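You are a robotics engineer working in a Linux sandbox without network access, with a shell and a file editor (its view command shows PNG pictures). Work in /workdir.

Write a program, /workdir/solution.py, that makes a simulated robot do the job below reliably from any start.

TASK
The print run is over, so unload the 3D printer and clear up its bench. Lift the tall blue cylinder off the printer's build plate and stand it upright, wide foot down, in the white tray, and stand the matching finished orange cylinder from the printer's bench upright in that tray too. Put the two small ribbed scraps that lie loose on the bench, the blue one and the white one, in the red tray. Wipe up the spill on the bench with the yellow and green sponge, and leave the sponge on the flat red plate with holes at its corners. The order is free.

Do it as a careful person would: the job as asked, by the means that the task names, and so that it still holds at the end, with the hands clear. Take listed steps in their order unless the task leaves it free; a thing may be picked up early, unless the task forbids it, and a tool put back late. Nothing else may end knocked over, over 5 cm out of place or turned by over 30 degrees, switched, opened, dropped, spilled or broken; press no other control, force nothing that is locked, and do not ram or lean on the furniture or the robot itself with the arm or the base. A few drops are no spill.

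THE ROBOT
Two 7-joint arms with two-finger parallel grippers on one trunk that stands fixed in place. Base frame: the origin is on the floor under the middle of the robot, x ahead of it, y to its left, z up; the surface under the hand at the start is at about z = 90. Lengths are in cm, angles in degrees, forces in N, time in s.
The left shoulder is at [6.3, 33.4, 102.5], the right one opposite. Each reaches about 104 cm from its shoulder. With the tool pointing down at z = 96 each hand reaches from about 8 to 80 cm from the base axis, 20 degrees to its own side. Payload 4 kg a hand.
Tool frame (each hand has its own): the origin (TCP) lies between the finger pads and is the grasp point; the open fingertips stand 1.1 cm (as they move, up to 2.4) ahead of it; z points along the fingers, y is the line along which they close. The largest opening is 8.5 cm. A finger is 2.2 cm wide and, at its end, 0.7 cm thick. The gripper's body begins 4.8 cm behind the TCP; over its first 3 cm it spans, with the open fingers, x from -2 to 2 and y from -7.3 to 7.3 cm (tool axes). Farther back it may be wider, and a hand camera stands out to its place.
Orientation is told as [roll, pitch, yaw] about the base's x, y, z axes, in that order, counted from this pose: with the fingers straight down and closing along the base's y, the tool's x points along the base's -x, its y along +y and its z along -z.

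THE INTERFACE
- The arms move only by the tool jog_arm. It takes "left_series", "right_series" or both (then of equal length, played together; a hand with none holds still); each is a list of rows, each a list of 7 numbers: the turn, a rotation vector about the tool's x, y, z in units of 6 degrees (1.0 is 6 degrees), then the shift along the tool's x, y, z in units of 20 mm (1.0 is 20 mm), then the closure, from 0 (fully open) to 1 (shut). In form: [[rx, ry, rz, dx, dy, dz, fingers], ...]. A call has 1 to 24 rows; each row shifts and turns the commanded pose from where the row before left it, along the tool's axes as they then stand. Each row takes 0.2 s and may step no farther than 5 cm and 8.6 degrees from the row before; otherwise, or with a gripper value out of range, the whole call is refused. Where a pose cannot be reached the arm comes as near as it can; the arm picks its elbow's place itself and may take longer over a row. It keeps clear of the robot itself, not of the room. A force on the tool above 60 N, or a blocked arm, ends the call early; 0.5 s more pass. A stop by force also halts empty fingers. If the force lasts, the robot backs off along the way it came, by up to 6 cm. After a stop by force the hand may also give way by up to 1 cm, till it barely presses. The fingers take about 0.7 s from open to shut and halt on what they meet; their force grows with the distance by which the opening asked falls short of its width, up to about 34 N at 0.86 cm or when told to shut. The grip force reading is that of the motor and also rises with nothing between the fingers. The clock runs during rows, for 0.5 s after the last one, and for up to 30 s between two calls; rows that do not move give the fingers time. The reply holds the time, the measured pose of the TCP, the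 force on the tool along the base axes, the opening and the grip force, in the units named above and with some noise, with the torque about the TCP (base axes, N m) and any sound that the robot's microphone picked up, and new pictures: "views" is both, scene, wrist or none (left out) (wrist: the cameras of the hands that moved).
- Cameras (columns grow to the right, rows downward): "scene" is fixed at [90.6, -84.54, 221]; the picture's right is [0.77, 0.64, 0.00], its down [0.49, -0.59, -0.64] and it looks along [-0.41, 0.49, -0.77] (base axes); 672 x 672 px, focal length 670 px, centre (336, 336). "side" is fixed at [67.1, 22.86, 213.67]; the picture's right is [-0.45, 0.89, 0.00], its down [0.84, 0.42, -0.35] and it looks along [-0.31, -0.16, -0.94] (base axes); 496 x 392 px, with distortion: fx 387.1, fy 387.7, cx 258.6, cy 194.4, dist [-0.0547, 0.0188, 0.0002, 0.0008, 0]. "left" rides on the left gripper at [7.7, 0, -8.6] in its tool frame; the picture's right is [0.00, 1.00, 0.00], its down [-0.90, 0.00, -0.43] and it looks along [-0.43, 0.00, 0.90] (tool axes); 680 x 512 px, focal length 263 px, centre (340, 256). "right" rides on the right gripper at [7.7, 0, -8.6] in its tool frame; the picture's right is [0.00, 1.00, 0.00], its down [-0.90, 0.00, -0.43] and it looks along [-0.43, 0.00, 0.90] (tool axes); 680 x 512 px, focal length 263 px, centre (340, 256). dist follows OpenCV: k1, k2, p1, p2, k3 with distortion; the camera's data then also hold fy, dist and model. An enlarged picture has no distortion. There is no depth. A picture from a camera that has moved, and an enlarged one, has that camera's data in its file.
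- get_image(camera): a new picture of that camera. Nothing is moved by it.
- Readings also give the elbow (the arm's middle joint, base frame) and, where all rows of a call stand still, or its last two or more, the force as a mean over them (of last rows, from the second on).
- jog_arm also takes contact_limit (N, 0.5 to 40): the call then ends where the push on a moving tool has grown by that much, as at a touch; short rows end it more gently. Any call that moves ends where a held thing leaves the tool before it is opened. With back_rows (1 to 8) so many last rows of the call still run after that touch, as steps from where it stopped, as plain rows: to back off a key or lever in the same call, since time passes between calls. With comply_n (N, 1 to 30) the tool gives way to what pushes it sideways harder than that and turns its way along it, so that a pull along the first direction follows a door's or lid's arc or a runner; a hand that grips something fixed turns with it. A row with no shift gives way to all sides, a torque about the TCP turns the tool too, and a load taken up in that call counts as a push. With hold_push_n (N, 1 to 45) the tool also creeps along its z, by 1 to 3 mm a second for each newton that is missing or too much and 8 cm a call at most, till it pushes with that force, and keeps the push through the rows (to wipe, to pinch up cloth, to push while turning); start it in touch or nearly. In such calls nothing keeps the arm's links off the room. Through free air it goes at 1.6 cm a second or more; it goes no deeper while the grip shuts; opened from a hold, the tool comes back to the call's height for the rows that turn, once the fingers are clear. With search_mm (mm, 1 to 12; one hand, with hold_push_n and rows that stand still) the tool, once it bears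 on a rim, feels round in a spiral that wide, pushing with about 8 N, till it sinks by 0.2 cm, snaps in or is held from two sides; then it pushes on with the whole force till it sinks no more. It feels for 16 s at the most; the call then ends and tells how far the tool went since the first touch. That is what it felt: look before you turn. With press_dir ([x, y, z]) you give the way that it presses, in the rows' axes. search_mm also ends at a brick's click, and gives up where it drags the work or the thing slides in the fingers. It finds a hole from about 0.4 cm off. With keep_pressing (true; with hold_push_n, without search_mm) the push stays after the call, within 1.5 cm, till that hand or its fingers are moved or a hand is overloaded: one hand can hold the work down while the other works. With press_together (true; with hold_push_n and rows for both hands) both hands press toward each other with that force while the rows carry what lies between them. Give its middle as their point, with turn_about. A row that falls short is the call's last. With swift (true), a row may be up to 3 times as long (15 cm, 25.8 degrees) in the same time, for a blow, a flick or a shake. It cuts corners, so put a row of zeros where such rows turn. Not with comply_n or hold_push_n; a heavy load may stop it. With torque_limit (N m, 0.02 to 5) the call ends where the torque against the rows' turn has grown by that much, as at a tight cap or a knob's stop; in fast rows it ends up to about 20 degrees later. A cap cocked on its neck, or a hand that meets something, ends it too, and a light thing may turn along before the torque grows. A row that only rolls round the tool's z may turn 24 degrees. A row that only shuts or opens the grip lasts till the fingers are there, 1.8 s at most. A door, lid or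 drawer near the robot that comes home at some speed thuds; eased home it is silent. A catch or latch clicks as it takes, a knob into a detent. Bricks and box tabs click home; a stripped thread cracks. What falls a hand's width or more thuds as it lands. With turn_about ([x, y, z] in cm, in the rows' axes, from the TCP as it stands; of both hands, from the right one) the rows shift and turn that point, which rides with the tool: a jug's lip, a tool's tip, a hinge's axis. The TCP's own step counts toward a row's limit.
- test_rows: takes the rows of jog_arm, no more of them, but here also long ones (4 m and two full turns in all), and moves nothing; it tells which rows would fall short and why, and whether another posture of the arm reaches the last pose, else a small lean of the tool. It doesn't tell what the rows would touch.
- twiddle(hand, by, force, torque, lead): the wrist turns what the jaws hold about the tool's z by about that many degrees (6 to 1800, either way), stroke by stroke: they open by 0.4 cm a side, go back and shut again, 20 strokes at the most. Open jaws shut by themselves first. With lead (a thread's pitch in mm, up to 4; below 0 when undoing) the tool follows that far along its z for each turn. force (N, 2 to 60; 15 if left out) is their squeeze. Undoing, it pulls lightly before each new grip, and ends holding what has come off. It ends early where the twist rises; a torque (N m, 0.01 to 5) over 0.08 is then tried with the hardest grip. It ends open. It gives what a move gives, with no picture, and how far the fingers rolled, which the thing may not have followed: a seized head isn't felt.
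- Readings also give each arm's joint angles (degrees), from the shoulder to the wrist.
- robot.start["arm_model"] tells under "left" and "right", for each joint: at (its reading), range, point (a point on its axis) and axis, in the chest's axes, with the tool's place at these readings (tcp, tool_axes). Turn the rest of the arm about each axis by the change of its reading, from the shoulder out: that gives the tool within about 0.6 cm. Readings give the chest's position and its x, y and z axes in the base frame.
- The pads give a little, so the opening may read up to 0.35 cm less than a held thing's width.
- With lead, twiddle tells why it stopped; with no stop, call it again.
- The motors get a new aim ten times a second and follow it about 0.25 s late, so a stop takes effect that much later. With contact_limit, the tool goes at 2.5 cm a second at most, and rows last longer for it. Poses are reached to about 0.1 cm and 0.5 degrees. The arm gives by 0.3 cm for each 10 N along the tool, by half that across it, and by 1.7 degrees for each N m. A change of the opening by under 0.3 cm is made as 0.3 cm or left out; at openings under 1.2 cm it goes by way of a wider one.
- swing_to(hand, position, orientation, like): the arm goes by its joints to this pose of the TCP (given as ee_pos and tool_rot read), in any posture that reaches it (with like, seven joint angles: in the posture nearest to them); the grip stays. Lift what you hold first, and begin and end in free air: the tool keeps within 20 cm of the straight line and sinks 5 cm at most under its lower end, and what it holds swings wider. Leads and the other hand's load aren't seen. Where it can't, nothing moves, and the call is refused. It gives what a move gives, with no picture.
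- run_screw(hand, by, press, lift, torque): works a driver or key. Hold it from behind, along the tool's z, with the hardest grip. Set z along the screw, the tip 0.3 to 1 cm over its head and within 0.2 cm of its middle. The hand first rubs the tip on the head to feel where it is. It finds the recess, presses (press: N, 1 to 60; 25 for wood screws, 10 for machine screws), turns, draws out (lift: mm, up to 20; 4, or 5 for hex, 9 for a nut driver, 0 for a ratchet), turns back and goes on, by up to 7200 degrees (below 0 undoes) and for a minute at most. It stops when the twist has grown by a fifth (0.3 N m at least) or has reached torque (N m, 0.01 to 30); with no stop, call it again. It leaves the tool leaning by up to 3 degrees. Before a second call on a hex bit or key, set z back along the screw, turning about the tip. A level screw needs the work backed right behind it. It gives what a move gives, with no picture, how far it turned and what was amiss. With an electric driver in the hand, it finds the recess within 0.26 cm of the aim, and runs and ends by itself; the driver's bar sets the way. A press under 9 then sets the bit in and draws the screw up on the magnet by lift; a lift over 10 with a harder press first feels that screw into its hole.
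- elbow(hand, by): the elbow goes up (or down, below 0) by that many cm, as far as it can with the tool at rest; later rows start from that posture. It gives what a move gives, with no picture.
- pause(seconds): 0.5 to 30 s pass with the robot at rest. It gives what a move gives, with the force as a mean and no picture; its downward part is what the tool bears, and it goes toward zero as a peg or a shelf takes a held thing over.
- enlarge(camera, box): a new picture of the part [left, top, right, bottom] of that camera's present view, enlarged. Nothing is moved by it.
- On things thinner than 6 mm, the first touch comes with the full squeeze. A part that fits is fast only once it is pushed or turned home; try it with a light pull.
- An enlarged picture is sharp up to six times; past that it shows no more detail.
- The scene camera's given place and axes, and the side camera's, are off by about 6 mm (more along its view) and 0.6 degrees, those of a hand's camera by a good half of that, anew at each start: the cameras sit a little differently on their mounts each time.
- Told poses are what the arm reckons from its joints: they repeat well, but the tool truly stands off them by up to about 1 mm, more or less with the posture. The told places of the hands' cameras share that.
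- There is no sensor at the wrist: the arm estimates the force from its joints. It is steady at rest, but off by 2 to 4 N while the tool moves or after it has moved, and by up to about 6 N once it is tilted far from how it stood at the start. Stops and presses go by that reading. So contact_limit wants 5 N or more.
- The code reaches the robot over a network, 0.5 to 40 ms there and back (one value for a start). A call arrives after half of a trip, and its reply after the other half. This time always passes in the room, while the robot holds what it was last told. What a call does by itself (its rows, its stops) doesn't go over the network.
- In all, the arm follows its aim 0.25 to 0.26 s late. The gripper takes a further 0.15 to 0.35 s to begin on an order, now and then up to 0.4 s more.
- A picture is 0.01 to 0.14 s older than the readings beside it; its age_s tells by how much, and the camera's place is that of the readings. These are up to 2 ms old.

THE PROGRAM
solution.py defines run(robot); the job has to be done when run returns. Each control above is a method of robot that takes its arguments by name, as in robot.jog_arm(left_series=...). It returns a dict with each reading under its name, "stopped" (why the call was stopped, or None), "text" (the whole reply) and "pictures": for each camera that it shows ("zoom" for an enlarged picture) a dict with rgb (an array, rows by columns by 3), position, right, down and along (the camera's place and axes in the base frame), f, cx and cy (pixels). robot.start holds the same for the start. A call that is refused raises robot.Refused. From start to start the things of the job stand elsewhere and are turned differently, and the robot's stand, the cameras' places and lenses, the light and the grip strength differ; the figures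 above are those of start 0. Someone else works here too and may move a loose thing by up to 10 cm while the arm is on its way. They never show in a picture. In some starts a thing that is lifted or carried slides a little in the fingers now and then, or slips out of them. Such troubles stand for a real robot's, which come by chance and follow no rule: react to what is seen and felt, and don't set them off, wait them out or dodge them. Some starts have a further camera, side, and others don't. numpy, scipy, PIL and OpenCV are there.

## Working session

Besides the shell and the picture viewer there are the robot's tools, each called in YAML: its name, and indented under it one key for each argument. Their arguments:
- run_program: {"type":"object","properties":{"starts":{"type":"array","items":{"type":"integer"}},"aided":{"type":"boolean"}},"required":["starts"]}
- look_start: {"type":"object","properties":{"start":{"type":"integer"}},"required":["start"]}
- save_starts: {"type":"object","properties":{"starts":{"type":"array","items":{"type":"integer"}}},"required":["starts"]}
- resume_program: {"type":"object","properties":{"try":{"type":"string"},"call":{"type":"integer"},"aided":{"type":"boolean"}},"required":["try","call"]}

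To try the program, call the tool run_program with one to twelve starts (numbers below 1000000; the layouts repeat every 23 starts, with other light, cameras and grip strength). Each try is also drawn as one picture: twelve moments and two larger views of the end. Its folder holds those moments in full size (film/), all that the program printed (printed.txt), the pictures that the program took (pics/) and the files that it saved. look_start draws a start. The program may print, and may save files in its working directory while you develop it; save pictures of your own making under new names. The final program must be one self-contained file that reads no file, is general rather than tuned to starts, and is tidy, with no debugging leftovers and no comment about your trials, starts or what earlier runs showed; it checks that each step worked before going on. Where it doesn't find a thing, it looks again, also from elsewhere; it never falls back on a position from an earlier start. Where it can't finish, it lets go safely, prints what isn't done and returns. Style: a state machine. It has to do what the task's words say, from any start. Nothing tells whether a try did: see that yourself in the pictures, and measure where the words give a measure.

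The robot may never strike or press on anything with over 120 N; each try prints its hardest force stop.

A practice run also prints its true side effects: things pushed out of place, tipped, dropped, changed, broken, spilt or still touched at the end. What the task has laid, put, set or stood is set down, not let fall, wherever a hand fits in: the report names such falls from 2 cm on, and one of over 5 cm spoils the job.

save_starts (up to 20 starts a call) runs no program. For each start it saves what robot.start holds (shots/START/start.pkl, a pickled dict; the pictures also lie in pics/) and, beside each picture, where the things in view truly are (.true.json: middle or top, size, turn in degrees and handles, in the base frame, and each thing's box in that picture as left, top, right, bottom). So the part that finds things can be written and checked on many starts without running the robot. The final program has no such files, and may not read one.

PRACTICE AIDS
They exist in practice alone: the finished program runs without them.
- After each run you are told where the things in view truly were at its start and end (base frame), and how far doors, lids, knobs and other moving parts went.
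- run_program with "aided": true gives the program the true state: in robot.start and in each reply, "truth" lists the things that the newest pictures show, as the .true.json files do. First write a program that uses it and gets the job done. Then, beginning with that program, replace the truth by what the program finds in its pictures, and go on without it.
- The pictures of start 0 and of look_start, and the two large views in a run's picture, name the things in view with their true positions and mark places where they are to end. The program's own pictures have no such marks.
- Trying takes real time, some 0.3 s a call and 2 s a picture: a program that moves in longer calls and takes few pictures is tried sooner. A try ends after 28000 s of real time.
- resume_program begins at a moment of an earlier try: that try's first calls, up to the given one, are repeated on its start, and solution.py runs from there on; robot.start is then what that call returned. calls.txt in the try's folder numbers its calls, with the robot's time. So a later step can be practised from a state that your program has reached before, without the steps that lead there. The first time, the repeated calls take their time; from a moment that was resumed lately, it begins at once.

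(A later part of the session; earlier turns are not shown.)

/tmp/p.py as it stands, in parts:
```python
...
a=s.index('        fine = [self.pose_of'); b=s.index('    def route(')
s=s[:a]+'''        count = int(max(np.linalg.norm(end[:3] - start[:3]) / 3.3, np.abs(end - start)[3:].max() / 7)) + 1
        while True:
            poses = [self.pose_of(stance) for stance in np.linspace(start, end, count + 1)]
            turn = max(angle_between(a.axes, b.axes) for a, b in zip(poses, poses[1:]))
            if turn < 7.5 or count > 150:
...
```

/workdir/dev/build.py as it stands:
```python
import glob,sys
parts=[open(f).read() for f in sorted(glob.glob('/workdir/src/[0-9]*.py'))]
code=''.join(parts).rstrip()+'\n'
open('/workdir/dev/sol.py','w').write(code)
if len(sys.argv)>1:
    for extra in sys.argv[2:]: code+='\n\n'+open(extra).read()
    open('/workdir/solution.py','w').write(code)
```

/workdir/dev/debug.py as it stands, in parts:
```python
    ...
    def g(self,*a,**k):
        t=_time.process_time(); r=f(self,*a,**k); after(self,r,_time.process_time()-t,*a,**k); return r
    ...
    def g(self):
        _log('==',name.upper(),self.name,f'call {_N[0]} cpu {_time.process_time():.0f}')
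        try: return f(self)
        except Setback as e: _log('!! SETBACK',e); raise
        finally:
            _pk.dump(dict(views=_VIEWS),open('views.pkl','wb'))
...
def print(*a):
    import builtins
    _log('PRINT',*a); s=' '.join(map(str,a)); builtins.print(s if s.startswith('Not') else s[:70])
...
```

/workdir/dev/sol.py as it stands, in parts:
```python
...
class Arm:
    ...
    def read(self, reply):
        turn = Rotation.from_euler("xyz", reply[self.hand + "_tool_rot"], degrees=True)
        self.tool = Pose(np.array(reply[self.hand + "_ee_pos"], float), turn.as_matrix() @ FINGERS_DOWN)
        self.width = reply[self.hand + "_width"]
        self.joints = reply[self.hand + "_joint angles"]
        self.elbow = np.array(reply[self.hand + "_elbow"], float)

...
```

```bash
cd /workdir && grep -B10 -A16 "passed its limit" runs/047_start415/log.txt | cut -c1-170; grep -l "passed its limit" runs/0[2-4]*/log.txt; grep -h -B3 "passed its limit" runs/0[2-4]*/log.txt | cut -c1-130
```

```text
 look 027_right [25, -39, 110, 258, 0, 1] w 8.51 j [-1, -17, 13, 111, 3, 86, 72]
  find white scrap [ 26.44 -35.82  90.  ] yaw 59 area 4.6 | [[((3.2), ([ 26., -36.]), 4.6)]]
  clutter now [([57.0, 28.0], [1.0, 1.0]), ([56.0, -38.0], [3.0, 2.0]), ([56.0, 60.0], [4.0, 5.0]), ([11.0, -28.0], [2.0, 1.0])]
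== REACH white scrap call 27 cpu 3
  fingers 4.16 4.16 z 109.66
  grasp right [ 26.45 -35.83  92.64 246.66   0.     0.  ] open 4.16 room 3.0 0.9s
== GRIP white scrap call 30 cpu 4
 look 031_right [26, -36, 100, 247, 0, 0] w 4.19 j [1, -11, 8, 126, 2, 65, 66]
  find white scrap [ 26.47 -35.85  90.  ] yaw 62 area 4.9 | [[((3.6), ([ 26., -36.]), 4.9)]]
  feel left 0.06 [ 26.52 -35.82  92.63]
  stop row 8 (right hand): the force on the tool passed its limit at 60 [ 26.59 -35.83  92.77] w 1.39
  fingers 0 1.39 z 92.77
  INWARD [ 26.48 -35.85  94.14] [ 30.13 -35.85  94.14]
== CARRY white scrap call 38 cpu 4
  place ([43.7, 7.1, 93.4, 232.8, 0.0, 0.0], 0.86, 0.3) 0.1s
 look 042_right [44, 7, 97, 233, 0, 0] w 1.39 j [40, 37, -13, 68, 8, 76, 48]
  find red tray [44.95  7.14 90.  ] yaw 90 | [(0.94)]
== SET_DOWN white scrap call 42 cpu 4
  feel left 0.04 [43.76  7.07 94.59]
  feel left 0.1 [43.76  7.04 93.45]
  fingers 2.59 2.57 z 93.45
== CHECK white scrap call 46 cpu 4
 look 049_right [45, 3, 110, 236, 0, 0] w 2.57 j [37, 32, -12, 54, 6, 95, 53]
  find white scrap [43.78  7.13 90.38] yaw 99 area 4.9 | [[((3.2), ([44.,  7.]), 4.9)]]
  litter [([41.3, 2.7], [1.5, 1.1]), ([48.8, 7.6], [1.3, 1.6])]
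== CHOOSE white scrap call 49 cpu 5
== FIND blue scrap call 49 cpu 5
runs/024_start101/log.txt
runs/029_start208/log.txt
runs/044_start364/log.txt
runs/047_start415/log.txt
 look 031_right [42, -48, 100, 213, 0, 0] w 4.15 j [2, 16, 33, 100, -9, 67, 43]
  find white scrap [ 42.06 -48.29  90.  ] yaw 12 area 5.3 | [[((2.7), ([ 28., -22.]), 3.0), ((3.5), ([ 42., -48.]), 5.3)]]
  feel left 0.08 [ 42.06 -48.23  92.63]
  stop row 1 (right hand): the force on the tool passed its limit at 60 [ 42.08 -48.24  92.75] w 1.4
--
 look 031_right [26, -36, 100, 247, 0, 0] w 4.07 j [0, -11, 7, 126, 1, 65, 66]
  find white scrap [ 26.59 -35.77  90.  ] yaw 61 area 4.9 | [[((3.6), ([ 27., -36.]), 4.9)]]
  feel left 0.07 [ 26.64 -35.74  92.6 ]
  stop row 5 (right hand): the force on the tool passed its limit at 60 [ 26.67 -35.77  92.78] w 1.41
--
 look 061_right [51, -60, 99, 42, 30, 0] w 4.67 j [-24, 19, 25, 105, -44, 45, -105]
  find blue scrap [ 54.67 -60.06  90.  ] yaw 115 area 5.4 | [[((3.0), ([ 55., -60.]), 5.4)]]
  feel left 0.04 [ 54.1  -60.09  92.85]
  stop row 5 (right hand): the force on the tool passed its limit at 60 [ 54.21 -60.1   93.16] w 1.85
--
 look 031_right [26, -36, 100, 247, 0, 0] w 4.19 j [1, -11, 8, 126, 2, 65, 66]
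  find white scrap [ 26.47 -35.85  90.  ] yaw 62 area 4.9 | [[((3.6), ([ 26., -36.]), 4.9)]]
  feel left 0.06 [ 26.52 -35.82  92.63]
  stop row 8 (right hand): the force on the tool passed its limit at 60 [ 26.59 -35.83  92.77] w 1.39
```

```bash
cd /workdir && python3 - <<'E'
import glob,re
import numpy as np
rows=[]
for f in sorted(glob.glob('runs/04[4-7]*/log.txt')):
    L=open(f).read().split('\n'); st=''
    for i,l in enumerate(L):
        if l.startswith('=='): st=l[3:].split(' call')[0]
        if l.startswith('  grasp'): g=np.array([float(x) for x in re.search(r'\[(.*?)\]',l).group(1).split()])
        if l.startswith('  feel left'): z0=float(l.split()[-1].strip(']') or l.split()[-2])
        if st.startswith('GRIP') and 'scrap' in st and l.startswith('  fingers 0 '):
            w=float(l.split()[2]); z=float(l.split()[-1])
            nxt=[x for x in L[i:] if x.startswith('== CHECK') or 'SETBACK' in x][0]
            rows.append((st[5:10],round(np.hypot(*g[4:])),w,round(z-z0,2),round(z0-g[2],2),'ok' if 'CHECK' in nxt else nxt[11:45],f.split('/')[1]))
for k in ('white','blue '):
    R=[r for r in rows if r[0]==k]
    print(k,len(R))
    for r in sorted(R,key=lambda r:(r[1]>5,r[2])): print('  ',*r[1:])
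E
```

```text
white 57
   0 0.0 0.02 0.08 the fingers closed to 0.0 cm 044_start362
   0 0.0 0.01 0.09 the fingers closed to 0.0 cm 045_start326
   0 0.0 0.02 0.05 the fingers closed to 0.0 cm 045_start336
   0 1.39 0.05 0.02 ok 044_start337
   0 1.39 0.14 -0.03 ok 046_start107
   0 1.39 0.04 0.0 ok 046_start9
   0 1.39 0.12 -0.04 ok 047_start413
   0 1.39 0.14 -0.01 ok 047_start415
   0 1.4 0.12 -0.01 stopped in row 9 (right hand): the 044_start325
   0 1.4 0.04 0.04 ok 044_start325
   0 1.4 0.02 0.07 stopped in row 13 (right hand): th 044_start360
   0 1.4 0.03 0.08 ok 045_start327
   0 1.4 0.09 -0.01 ok 045_start330
   0 1.4 0.07 0.02 ok 045_start331
   0 1.4 0.14 -0.02 ok 045_start332
   0 1.4 0.02 0.06 ok 045_start333
   0 1.4 0.12 0.0 stopped in row 9 (right hand): the 045_start335
   0 1.4 0.11 0.01 ok 045_start335
   0 1.4 0.03 0.06 stopped in row 8 (right hand): the 045_start336
   0 1.4 0.07 0.01 ok 045_start336
   0 1.4 -0.01 0.06 ok 046_start114
   0 1.4 0.01 0.06 stopped in row 5 (right hand): the 046_start223
   0 1.4 0.07 0.02 stopped in row 5 (right hand): the 046_start223
   0 1.4 0.01 0.07 ok 046_start308
   0 1.4 0.11 -0.03 ok 046_start325
   0 1.4 0.05 0.03 ok 046_start327
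   0 1.4 0.07 0.02 ok 047_start407
   0 1.4 0.12 0.0 ok 047_start409
   0 1.4 0.13 -0.03 ok 047_start410
   0 1.4 0.09 -0.01 ok 047_start412
   0 1.4 0.0 0.05 ok 047_start417
   0 1.4 0.04 0.06 ok 047_start418
   0 1.41 0.05 0.0 ok 044_start314
   0 1.41 0.12 -0.04 ok 044_start339
   0 1.41 0.25 -0.03 ok 044_start348
   0 1.41 0.13 -0.02 ok 047_start408
   0 1.65 0.02 0.04 ok 047_start411
   0 1.79 0.03 0.04 ok 045_start324
   0 1.79 0.1 -0.01 ok 046_start100
   0 1.79 0.1 0.0 ok 047_start414
   0 1.8 0.06 0.0 ok 045_start328
   0 1.8 0.15 -0.1 ok 045_start329
   0 1.8 0.01 0.11 ok 045_start334
   0 1.8 0.13 -0.05 ok 046_start215
   0 1.8 0.17 -0.07 ok 046_start25
   0 1.81 0.18 -0.08 ok 046_start8
   0 1.81 0.15 -0.05 ok 047_start416
   0 1.82 0.08 -0.01 stopped in row 13 (right hand): th 047_start411
   0 2.12 0.0 -0.07 ok 046_start223
   0 2.13 0.08 0.03 ok 044_start360
   0 2.15 0.13 -0.04 ok 046_start213
   0 2.24 0.08 -0.01 ok 045_start326
   10 0.0 -0.02 0.04 the fingers closed to 0.0 cm 047_start410
   20 1.4 0.21 -0.11 ok 044_start341
   10 1.41 0.08 0.0 ok 044_start362
   10 1.8 0.03 0.01 ok 044_start318
   10 1.8 0.16 -0.03 ok 044_start364
blue  52
   0 0.0 0.0 0.02 the fingers closed to 0.0 cm 045_start328
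   0 1.39 0.11 -0.05 ok 045_start328
   0 1.39 0.25 -0.1 ok 046_start107
   0 1.39 0.05 0.0 ok 046_start213
   0 1.4 0.13 -0.04 ok 045_start327
   0 1.4 0.08 0.06 ok 045_start335
   0 1.4 0.16 -0.03 ok 046_start223
   0 1.4 0.14 -0.05 ok 046_start327
   0 1.4 0.15 0.01 ok 047_start407
   0 1.4 0.16 -0.05 ok 047_start414
   0 1.4 0.14 -0.05 ok 047_start418
   0 1.41 0.12 0.0 ok 047_start408
   0 1.78 0.18 -0.02 ok 045_start332
   0 1.79 0.06 -0.03 ok 044_start339
   0 1.79 0.09 0.03 ok 044_start362
   0 1.79 0.08 0.0 ok 045_start331
   0 1.79 0.1 0.0 stopped in row 2 (right hand): the 046_start100
   0 1.79 0.23 -0.15 ok 047_start409
   0 1.8 0.09 0.02 ok 045_start329
   0 1.8 0.12 -0.04 ok 045_start330
   0 1.8 0.11 -0.04 ok 045_start334
   0 1.8 0.16 -0.01 ok 045_start336
   0 1.8 0.12 -0.04 ok 046_start215
   0 1.8 0.04 0.01 ok 046_start9
   0 1.81 0.1 0.0 ok 046_start308
   0 1.82 0.17 -0.03 ok 047_start415
   0 2.16 0.02 0.06 ok 046_start8
   0 2.24 0.27 -0.14 ok 047_start416
   0 2.27 0.02 0.01 ok 046_start100
   20 0.0 0.25 0.0 the fingers closed to 0.0 cm 047_start416
   30 0.0 0.0 0.07 the fingers closed to 0.0 cm 047_start416
   20 0.0 0.11 -0.04 the fingers closed to 0.0 cm 047_start418
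   10 1.39 0.02 -0.01 ok 044_start337
   20 1.39 0.13 -0.04 ok 047_start411
   20 1.4 0.08 0.01 ok 044_start325
   20 1.4 0.02 0.07 ok 046_start325
   20 1.4 0.05 -0.04 ok 047_start417
   20 1.44 0.1 0.02 ok 044_start348
   10 1.78 -0.06 0.04 ok 046_start114
   20 1.79 -0.04 0.05 ok 044_start314
   20 1.79 0.04 0.01 ok 044_start360
   30 1.79 0.08 0.0 ok 047_start410
   30 1.8 0.04 0.05 ok 044_start318
   20 1.8 0.03 0.04 ok 045_start326
   20 1.8 0.14 -0.11 ok 045_start333
   10 1.8 0.09 0.02 ok 047_start413
   30 1.84 0.03 0.06 stopped in row 3 (right hand): the 044_start341
   30 1.85 0.31 0.03 ok 044_start364
   20 2.27 -0.1 0.05 ok 045_start324
   10 2.27 0.03 -0.03 ok 047_start412
   20 2.28 0.02 -0.02 ok 046_start25
   20 2.65 0.0 0.04 ok 044_start341
```

```bash
cd /workdir && cp -r src dev/src_047 && python3 dev/build.py x && wc solution.py && awk 'length>120' solution.py | wc -l && grep -nE "LOG|DBG|pickle|open\(|_log|truth|start [0-9]|TODO|debug|trial" solution.py; python3 -m pyflakes solution.py 2>&1 | head; python3 - <<'E'
import ast,re,collections
s=open('/workdir/solution.py').read(); t=ast.parse(s)
names=[n.name for n in ast.walk(t) if isinstance(n,(ast.FunctionDef,ast.ClassDef))]
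names+=[x.id for n in t.body if isinstance(n,ast.Assign) for tt in n.targets for x in ast.walk(tt) if isinstance(x,ast.Name)]
names+=[a.asname or a.name for n in t.body if isinstance(n,(ast.Import,ast.ImportFrom)) for a in n.names]
print('used once:',[n for n in names if len(re.findall(r'\b'+n+r'\b',s))<2])
E
grep -n "^\s*#" solution.py
```

```text
  2146  12351 105879 solution.py
0
949:    def ways_into_the_open(self, scrap):
1622:        ways, least = self.bench.ways_into_the_open(scrap)[:3], max(0.25 - 0.15 * self.tries[State.DRAW_OUT], -0.2)
python3.13: No module named pyflakes
used once: ['__matmul__', '__post_init__', 'survey', 'choose', 'draw_out', 'grip', 'carry', 'set_down', 'check', 'recover', 'give_up', 'inspect', 'finish']
44:# The printer, measured from the middle of its build plate: (x from, x to, y from, y to, bottom, top).
69:# A picture that makes no sense can trip up the arithmetic; that is a setback like any other.
73:# ---------------------------------------------------------------------------- geometry
309:# ---------------------------------------------------------------------------- pictures
311:# Colours once the bench is made grey: (hue from, hue to, least saturation, least brightness).
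460:# ---------------------------------------------------------------------------- finding things
968:# ---------------------------------------------------------------------------- the arms
1083:    # -- postures
1128:    # -- planning
1222:    # -- moving
1335:# ---------------------------------------------------------------------------- ways to look, grasp, wipe and set down
1508:# ---------------------------------------------------------------------------- the job
1559:    # -- states
1789:    # -- getting about
1857:    # -- looking
1977:    # -- judging
2007:    # -- handling
```

```bash
cd /workdir && sed -n '/^def tray_floor/,$p' src/3_finders.py | sed -n 8,300p
```

```text
def white_patches(view, bench):
    """White plastic is a little bluer than the bench; in the white tray its ribs give it away."""
    scale = view.bench_scale
    pale = (view.saturation < 0.27) & (view.value > 0.3) & view.clear
    blueness = 0.5 + (view.rgb[..., 2] - view.rgb[..., 0]) / (view.grey + 0.05)
    bench_like = pale & (view.value > 0.6) & (np.abs(blueness - 0.5) < 0.15)
    filled = blur(blueness * bench_like, scale) / np.maximum(blur(bench_like, scale), 1e-3)
    ground = local_ground(np.where(bench_like, blueness, filled), 6 * scale)
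    mask = (blur(blueness, max(0.8, 0.08 * scale)) > ground + 0.03) & ~grow(view.saturation > 0.4, 0.35 * scale)
    for tray in bench.known(WHITE_TRAY):
        rough = np.abs(view.grey / 2 - local_ground(view.grey / 2, 5 * scale)) > 0.06
        mask = np.where(view.silhouette(tray.parts()), rough & tray_floor(view, tray, 2.2), mask)
    for tray in bench.known(RED_TRAY):
        mask |= tray_floor(view, tray, TRAY_WALL) & ~grow(view.colour("blue"), 0.3 * scale)
    mask = cv2.morphologyEx((mask & pale).astype(np.uint8), cv2.MORPH_CLOSE, disc(0.2 * scale))
    return cv2.morphologyEx(mask, cv2.MORPH_OPEN, disc(0.2 * scale)) > 0


def blue_patches(view):
    """Blue plastic, with the gaps closed that glare leaves between its ribs."""
    return cv2.morphologyEx(view.colour("blue").astype(np.uint8), cv2.MORPH_CLOSE, disc(0.22 * view.bench_scale)) > 0


def find_scrap(name, views, bench):
    """The scrap, with its outline from the view that shows it best. Glare can make the blue one look white."""
    marked = scrap_like(name, views, bench, pale=False) if name == BLUE_SCRAP else []
    if not marked:
        marked = [(mark, scrap) for mark, scrap in scrap_like(name, views, bench, pale=True)
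                  if any(moved(blue, scrap) < 1.3 for blue in bench.known(BLUE_SCRAP)) == (name == BLUE_SCRAP)]
    for last in bench.known(name):
        marked = [(mark + (moved(last, scrap) < 2.5) - 2 * (moved(last, scrap) > 15), scrap) for mark, scrap in marked]
    return max(marked, key=lambda pair: pair[0], default=(0, None))[1]


def scrap_like(name, views, bench, pale):
    """All pale or all blue patches of a scrap's size, each as (mark, scrap)."""
    marked = []
    for view in views:
        mask = white_patches(view, bench) if pale else blue_patches(view)
        accounted = grow(view.silhouette([part for thing in bench.known(*PARTS) if thing.name != name
                                          for part in thing.parts()]), 4)
        for pixels in blobs(mask, 15):
            floor = bench.floor_at(view.onto(pixels.mean(0), BENCH + 0.5), name)
            outline = view.onto(cv2.convexHull(pixels)[:, 0], floor + 0.25)
            (x, y), sides, yaw = cv2.minAreaRect(outline[:, :2].astype(np.float32))
            scrap = flat_thing(name, x, y, yaw + 90 * (sides[1] > sides[0]), floor)
            scrap.outline = outline
            fits = (0.7 if pale else 1.0) < area(outline) < 9 and max(sides) < 4.6
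            on_bench = bench.in_work_area(scrap.middle) and x > bench.front_edge + 0.5
            if not (fits and on_bench and view.sees(grown_outline(outline, 0.3)).all()):
                continue
            patch = cv2.fillPoly(np.zeros(view.shape, np.uint8), [pixels], 1) > 0
            scale = view.scale(scrap.middle)
            around = grow(patch, min(1.3 * scale, 30)) & ~grow(patch, min(0.4 * scale, 10))
            plain, plain_or_shaded = (
                (((view.saturation < tint) & (view.value > light) & ~mask) | accounted)[around & view.clear].mean()
                for tint, light in ((0.2, 0.5), (0.3, 0.25)))
            alone = plain > 0.9 or (bench.fell_near(scrap) and plain > 0.65 and plain_or_shaded > 0.985)
            solid = patch.sum() > 0.75 * area(cv2.convexHull(pixels)[:, 0])
            if not pale or (alone and solid and is_ribbed_plastic(view, patch, scrap, sorted(sides), bench)):
                marked.append((np.log(scale) + plain - 1.5 * abs(np.log(area(outline) / 4.8)), scrap))
    return marked


def is_ribbed_plastic(view, patch, scrap, sides, bench):
    """Whether a pale patch has a scrap's tint, ribs and shape; a scrap that was dropped may stand on edge."""
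    beside = [block for block in bench.clutter if block.distance(scrap.middle) > 0]
    if hidden_share(view.camera.origin, scrap.middle[None], beside) > 0:
        return False
    red, green, _ = view.rgb[patch].mean(0)
    white = (view.saturation[patch] < 0.27).mean() > 0.8 and (red < green + 0.01 or scrap.pose.origin[2] > BENCH)
    flat = area(scrap.outline) > 2.2 and sides[0] > 1.3
    on_edge = bench.fell_near(scrap) and sides[0] > 0.45 and 1.5 < sides[1] < 3.2
    beyond_doubt = flat and all(tray.depth_in(scrap.middle) < -1.5 for tray in bench.known(WHITE_TRAY))
    fine_detail = np.abs(view.grey - blur(view.grey, max(1.2, 0.15 * view.scale(scrap.middle))))
    ribs = view.grey[patch].std() if beyond_doubt else fine_detail[patch].mean()
    return white and (flat or on_edge) and ribs > 0.04 * view.grey[patch].mean()


def find_spill(views, bench):
    """A smooth amber patch that lies flat on the bench."""
    marked = []
    for view in views:
        for pixels in blobs(view.colour("amber"), 60):
            outline = view.onto(cv2.convexHull(pixels)[:, 0], BENCH)
            core = cv2.erode(cv2.fillPoly(np.zeros(view.shape, np.uint8), [pixels], 1), disc(3)) > 0
            if not (core.any() and bench.in_work_area(outline).all() and view.sees(grown_outline(outline, 0.5)).all()):
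                continue
            hue, saturation, value = (np.median(channel[core]) for channel in (view.hue, view.saturation, view.value))
            grain = np.median(np.abs(blur(view.grey, 1) - blur(view.grey, 3))[core]) / value
            oddness = 2 * abs(np.log(max(area(outline), 1) / SPILL_AREA)) + 40 * grain
            if 25 < hue < 39 and 0.3 < saturation < 0.68 and value > 0.65 and oddness < 1.35:
                spill = flat_thing(SPILL, *outline.mean(0)[:2])
                spill.outline = outline
                marked.append((0.3 * np.log(view.scale(spill.middle)) - oddness, spill))
    return max(marked, key=lambda pair: pair[0], default=(0, None))[1]


def find_printer(views):
    """The printer shows by its green button, with an orange one beside it and a red one beyond and below."""
    marked = []
    for view in views:
        for pixels in blobs(view.colour("green"), 20):
            button = view.onto(cv2.convexHull(pixels)[:, 0], PRINT_BUTTON[2]).mean(0)
            for _ in range(3):
                rays = view.rays(cv2.convexHull(pixels)[:, 0])
                face = view.camera.origin + rays * (button[0] - view.camera.origin[0]) / np.maximum(rays[:, :1], 1e-3)
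                button = view.onto(view.project((face.min(0) + face.max(0)) / 2), PRINT_BUTTON[2])
            _, width, height = np.ptp(face, axis=0)
            if not (1.9 < width < 3.6 and 1.2 < height < 3.2 and view.sees(face).all()):
                continue
            spots = lattice([0], (-0.8, 0, 0.8), (-0.55, 0.55))
            warm = (view.hue > -15) & (view.hue < 32) & (view.saturation > 0.4) & (view.value > 0.2)
            heat, stop = (view.sample(warm, button + spots + at).mean() for at in ((0, -3.2, 0), (0, -6.4, -2.8)))
            if heat > 0.5 and stop > 0.5:
                marked.append((view.scale(button), flat_thing(PRINTER, *(button - PRINT_BUTTON)[:2], 0, 0)))
    return max(marked, key=lambda pair: pair[0], default=(0, None))[1]


def find_in_hand(view, thing):
    """Where a held thing is now: it can only slide between the pads and swivel about their axis."""
    in_tool = view.tool.inverse() @ thing.pose

    def make(x, z, turn):
        slip = Pose(np.array([x, 0, z]), Rotation.from_euler("y", 10 * turn, degrees=True).as_matrix())
        return Thing(thing.name, view.tool @ slip @ in_tool)
    glossy_tip = [thing.pose.outward(ring(1.8, CYLINDER_HEIGHT - 0.4))] if thing.name in CYLINDERS else []
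    patches = Patches([view], COLOUR_OF[thing.name], glossy_tip)
    fitted = patches.fit(make, (0, 0, 0), (0.5, 0.5, 0.4))
    before, after = (patches.quality(guess, least_seen=0.1) for guess in (thing, fitted))
    if after < 0.55:
        return None
    return fitted if after > before + 0.08 else thing


def find_litter(view, tray, apart_from):
    """Blocks around whatever lies in the red tray, apart from the given scraps."""
    scale = float(view.scale(tray.middle))
    ribs = blur(np.abs(blur(view.grey, 0.6) - blur(view.grey, 0.15 * scale)), 0.2 * scale)
    rough = ribs > 0.019 * blur(view.grey, 1.5 * scale)
    mask = cv2.morphologyEx(rough.astype(np.uint8), cv2.MORPH_CLOSE, disc(0.3 * scale))
    mask = (cv2.erode(mask, disc(0.25 * scale)) > 0) & tray_floor(view, tray, 1.6) & view.clear
    mask &= ~grow(view.silhouette([scrap.outline for scrap in apart_from]), 0.35 * scale)
    mask = cv2.morphologyEx(mask.astype(np.uint8), cv2.MORPH_OPEN, disc(0.25 * scale))
    outlines = [view.onto(pixels, BENCH + 1) for pixels in blobs(mask)]
    return [block_around(outline, BENCH + 1.5) for outline in outlines if 0.8 < area(outline) < 30]


def block_around(points, top):
    (x, y), sides, yaw = cv2.minAreaRect(points[:, :2].astype(np.float32))
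    return Block(np.array([x, y]), yaw, np.array(sides) / 2, BENCH, top, 0.2)


def spill_remains(view, spill):
    """The points of the spill's place that are still stained, and the share of the place that was seen."""
    outline = grown_outline(spill.outline, 2.0)
    points = points_within(outline, 0.4)
    warmth = blur((view.rgb[..., 0] - view.rgb[..., 2]) / (view.grey + 0.05), 1.5)
    around = grown_outline(spill.outline, 3.0)
    usual = np.median(view.sample(warmth, np.vstack([around, points])))
    amber = (view.hue > 18) & (view.hue < 45) & (view.saturation < 0.7) & (view.value > 0.5)
    stained = cv2.morphologyEx((amber & (warmth > min(usual, 0.05) + 0.07)).astype(np.uint8), cv2.MORPH_OPEN, disc(2))
    seen = view.sees(points)
    return points[seen & (view.sample(stained, points) > 0.5)], view.sees(points_within(spill.outline, 0.4)).mean()


def points_within(outline, step):
    polygon = cv2.convexHull(outline[:, :2].astype(np.float32))
    low, high = outline.min(0), outline.max(0)
    grid = lattice(np.arange(low[0], high[0] + step, step), np.arange(low[1], high[1] + step, step), [BENCH])
    return grid[[cv2.pointPolygonTest(polygon, (x, y), False) >= 0 for x, y, _ in grid]]


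class Bench:
    """What is known about the bench and the things on it."""

    def __init__(self):
        self.things, self.drops = {}, {}
        self.bare = np.zeros((len(MAP_X), len(MAP_Y)), bool)
        self.strange = np.zeros_like(self.bare)
        self.clutter, self.litter = [], []

    def known(self, *names):
        return [self.things[name] for name in names if name in self.things]

    @property
    def front_edge(self):
        return self.things[PRINTER].pose.origin[0] + BENCH_FRONT

    @property
    def safe_x(self):
        """From here on, a thing that falls will stay on the bench."""
        return self.front_edge + 10

    def in_work_area(self, points):
        front = self.things[PRINTER].pose.origin[0] + PRINTER_FRONT if PRINTER in self.things else 55
        return (points[..., 0] > MAP_X[0]) & (points[..., 0] < front + 2)

    def floor_at(self, point, name):
        """The height at which the named thing would rest at that place."""
        for printer in self.known(PRINTER):
            if name in CYLINDERS and np.abs(point - printer.pose.origin)[:2].max() < 10:
                return BUILD_PLATE
        for under in self.known(*TRAYS, PLATE) if name not in (*TRAYS, PLATE) else ():
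            if under.depth_in(point) > (TRAY_WALL if under.name in TRAYS else 0):
                return BENCH + (SIZE[PLATE][2] if under.name == PLATE else TRAY_FLOOR)
        return BENCH

    def find(self, name, views):
        if name == PRINTER:
            return find_printer(views)
        if name == WHITE_TRAY:
            return find_white_tray(views, self)
        if name == SPILL:
            return find_spill(views, self)
        return (find_cylinder if name in CYLINDERS else find_scrap if name in SCRAPS else find_box)(name, views, self)

    def locate(self, name, views):
        """Look for a thing in the views and note where it is."""
        thing = self.find(name, views)
        if thing is not None:
            self.things[name] = thing
        return thing

    def note_drop(self, thing):
        """Expect a thing that has left the hand on the ground below it."""
        below = flat_thing(thing.name, *thing.middle[:2], thing.yaw, self.floor_at(thing.middle, thing.name))
        self.things[thing.name] = self.drops[thing.name] = below

    def fell_near(self, thing):
        """Whether the thing has left the hand near this place; it may then stand on edge, in a deep shadow."""
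        return thing.name in self.drops and moved(self.drops[thing.name], thing) < 15

    def note_moves(self, view, but):
        """Take in bulky things that this view shows to be somewhere else than they were."""
        for old in self.known(RED_TRAY, SPONGE, PLATE, WHITE_TRAY, *CYLINDERS):
            in_sight = view.sees(old.middle[None])[0] and view.scale(old.middle) > 5
            if old.name not in but and in_sight and self.in_work_area(old.middle):
                new = self.find(old.name, [view])
                if new is not None and 1.5 < np.linalg.norm(new.middle - old.middle) < 16:
                    self.things[old.name] = new

    def note_ground(self, view):
        """Map where the bench is bare, and put blocks around things that are no part of the job."""
        grid = map_points(BENCH)
        parts = [part for thing in self.known(*PARTS) for part in thing.parts()]
        accounted = grow(view.silhouette(parts + [spill.outline for spill in self.known(SPILL)]), 7)
        plain = (view.saturation < 0.2) & (view.value > 0.5)
        steep = np.linalg.norm(grid - view.camera.origin, axis=-1) < 1.8 * (view.camera.origin[2] - BENCH)
        seen = view.sees(grid) & steep & (view.sample(accounted, grid) < 0.5)
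        self.bare |= seen & (view.sample(plain, grid) > 0.5)
        self.strange |= seen & (view.sample(plain, grid) <= 0.5)
        left = self.strange & ~self.bare & self.in_work_area(grid + (4, 0, 0))
        fixed = [block for printer in self.known(PRINTER) for block in printer.blocks()]
        left &= clearance(grid[..., None, :], fixed + self.covers()) > 2.5
        left = cv2.morphologyEx(left.astype(np.uint8), cv2.MORPH_OPEN, disc(1))
        outlines = [grid[pixels[:, 1], pixels[:, 0]] for pixels in blobs(left, 6)]
        on_bench = grow(self.bare, 2)
        self.clutter = [block_around(outline, BENCH + 6.5) for outline, pixels in zip(outlines, blobs(left, 6))
                        if area(outline) < 150 and on_bench[pixels[:, 1], pixels[:, 0]].mean() > 0.3]

    def blocks(self, *but):
        """Everything that is in the way, apart from the named things."""
        blocks = [block for thing in self.things.values() if thing.name not in but for block in thing.blocks()]
        own = [thing.pose.origin for thing in self.known(*but)]
        clutter = [block for block in self.clutter if all(block.distance(point + 0.5 * UP) > 0 for point in own)]
        return blocks + clutter + self.litter

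    def covers(self):
        """Blocks over the ground that the trays, the plate and the spill take up."""
        outlines = [thing.parts()[0] for thing in self.known(*TRAYS, PLATE)]
        outlines += [spill.outline for spill in self.known(SPILL)]
        return [block_around(outline, BENCH + 1) for outline in outlines]

    def ways_into_the_open(self, scrap):
        """Shifts that slide the scrap over the bench, those with the most room around them first."""
        blocks, marked = self.blocks(scrap.name), []
        for way in 7 * ring(1, 0, 24):
            track = scrap.middle + np.linspace(0.2, 1, 9)[:, None] * way
            rooms = clearance(track[:, None], blocks, 7)
            on_bench = self.bare[np.abs(MAP_X - track[-1, 0]).argmin(), np.abs(MAP_Y - track[-1, 1]).argmin()]
            if rooms.min() > 0.9 and rooms[1:].min() > 1.4 and on_bench:
                marked.append((rooms.sum(), way))
        return [way for _, way in sorted(marked, key=lambda pair: -pair[0])]

    def bare_spots(self, radius):
        """Places on the bench with nothing on them within that radius."""
        free = cv2.erode(cv2.morphologyEx(self.bare.astype(np.uint8), cv2.MORPH_CLOSE, disc(1)), disc(2 * radius))
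        spots = map_points(BENCH)[::6, ::6][free[::6, ::6] > 0]
        spots = spots[self.in_work_area(spots + (radius + 2, 0, 0))]
        return spots[clearance(spots[:, None], self.blocks() + self.covers(), radius + 1) > radius]
```

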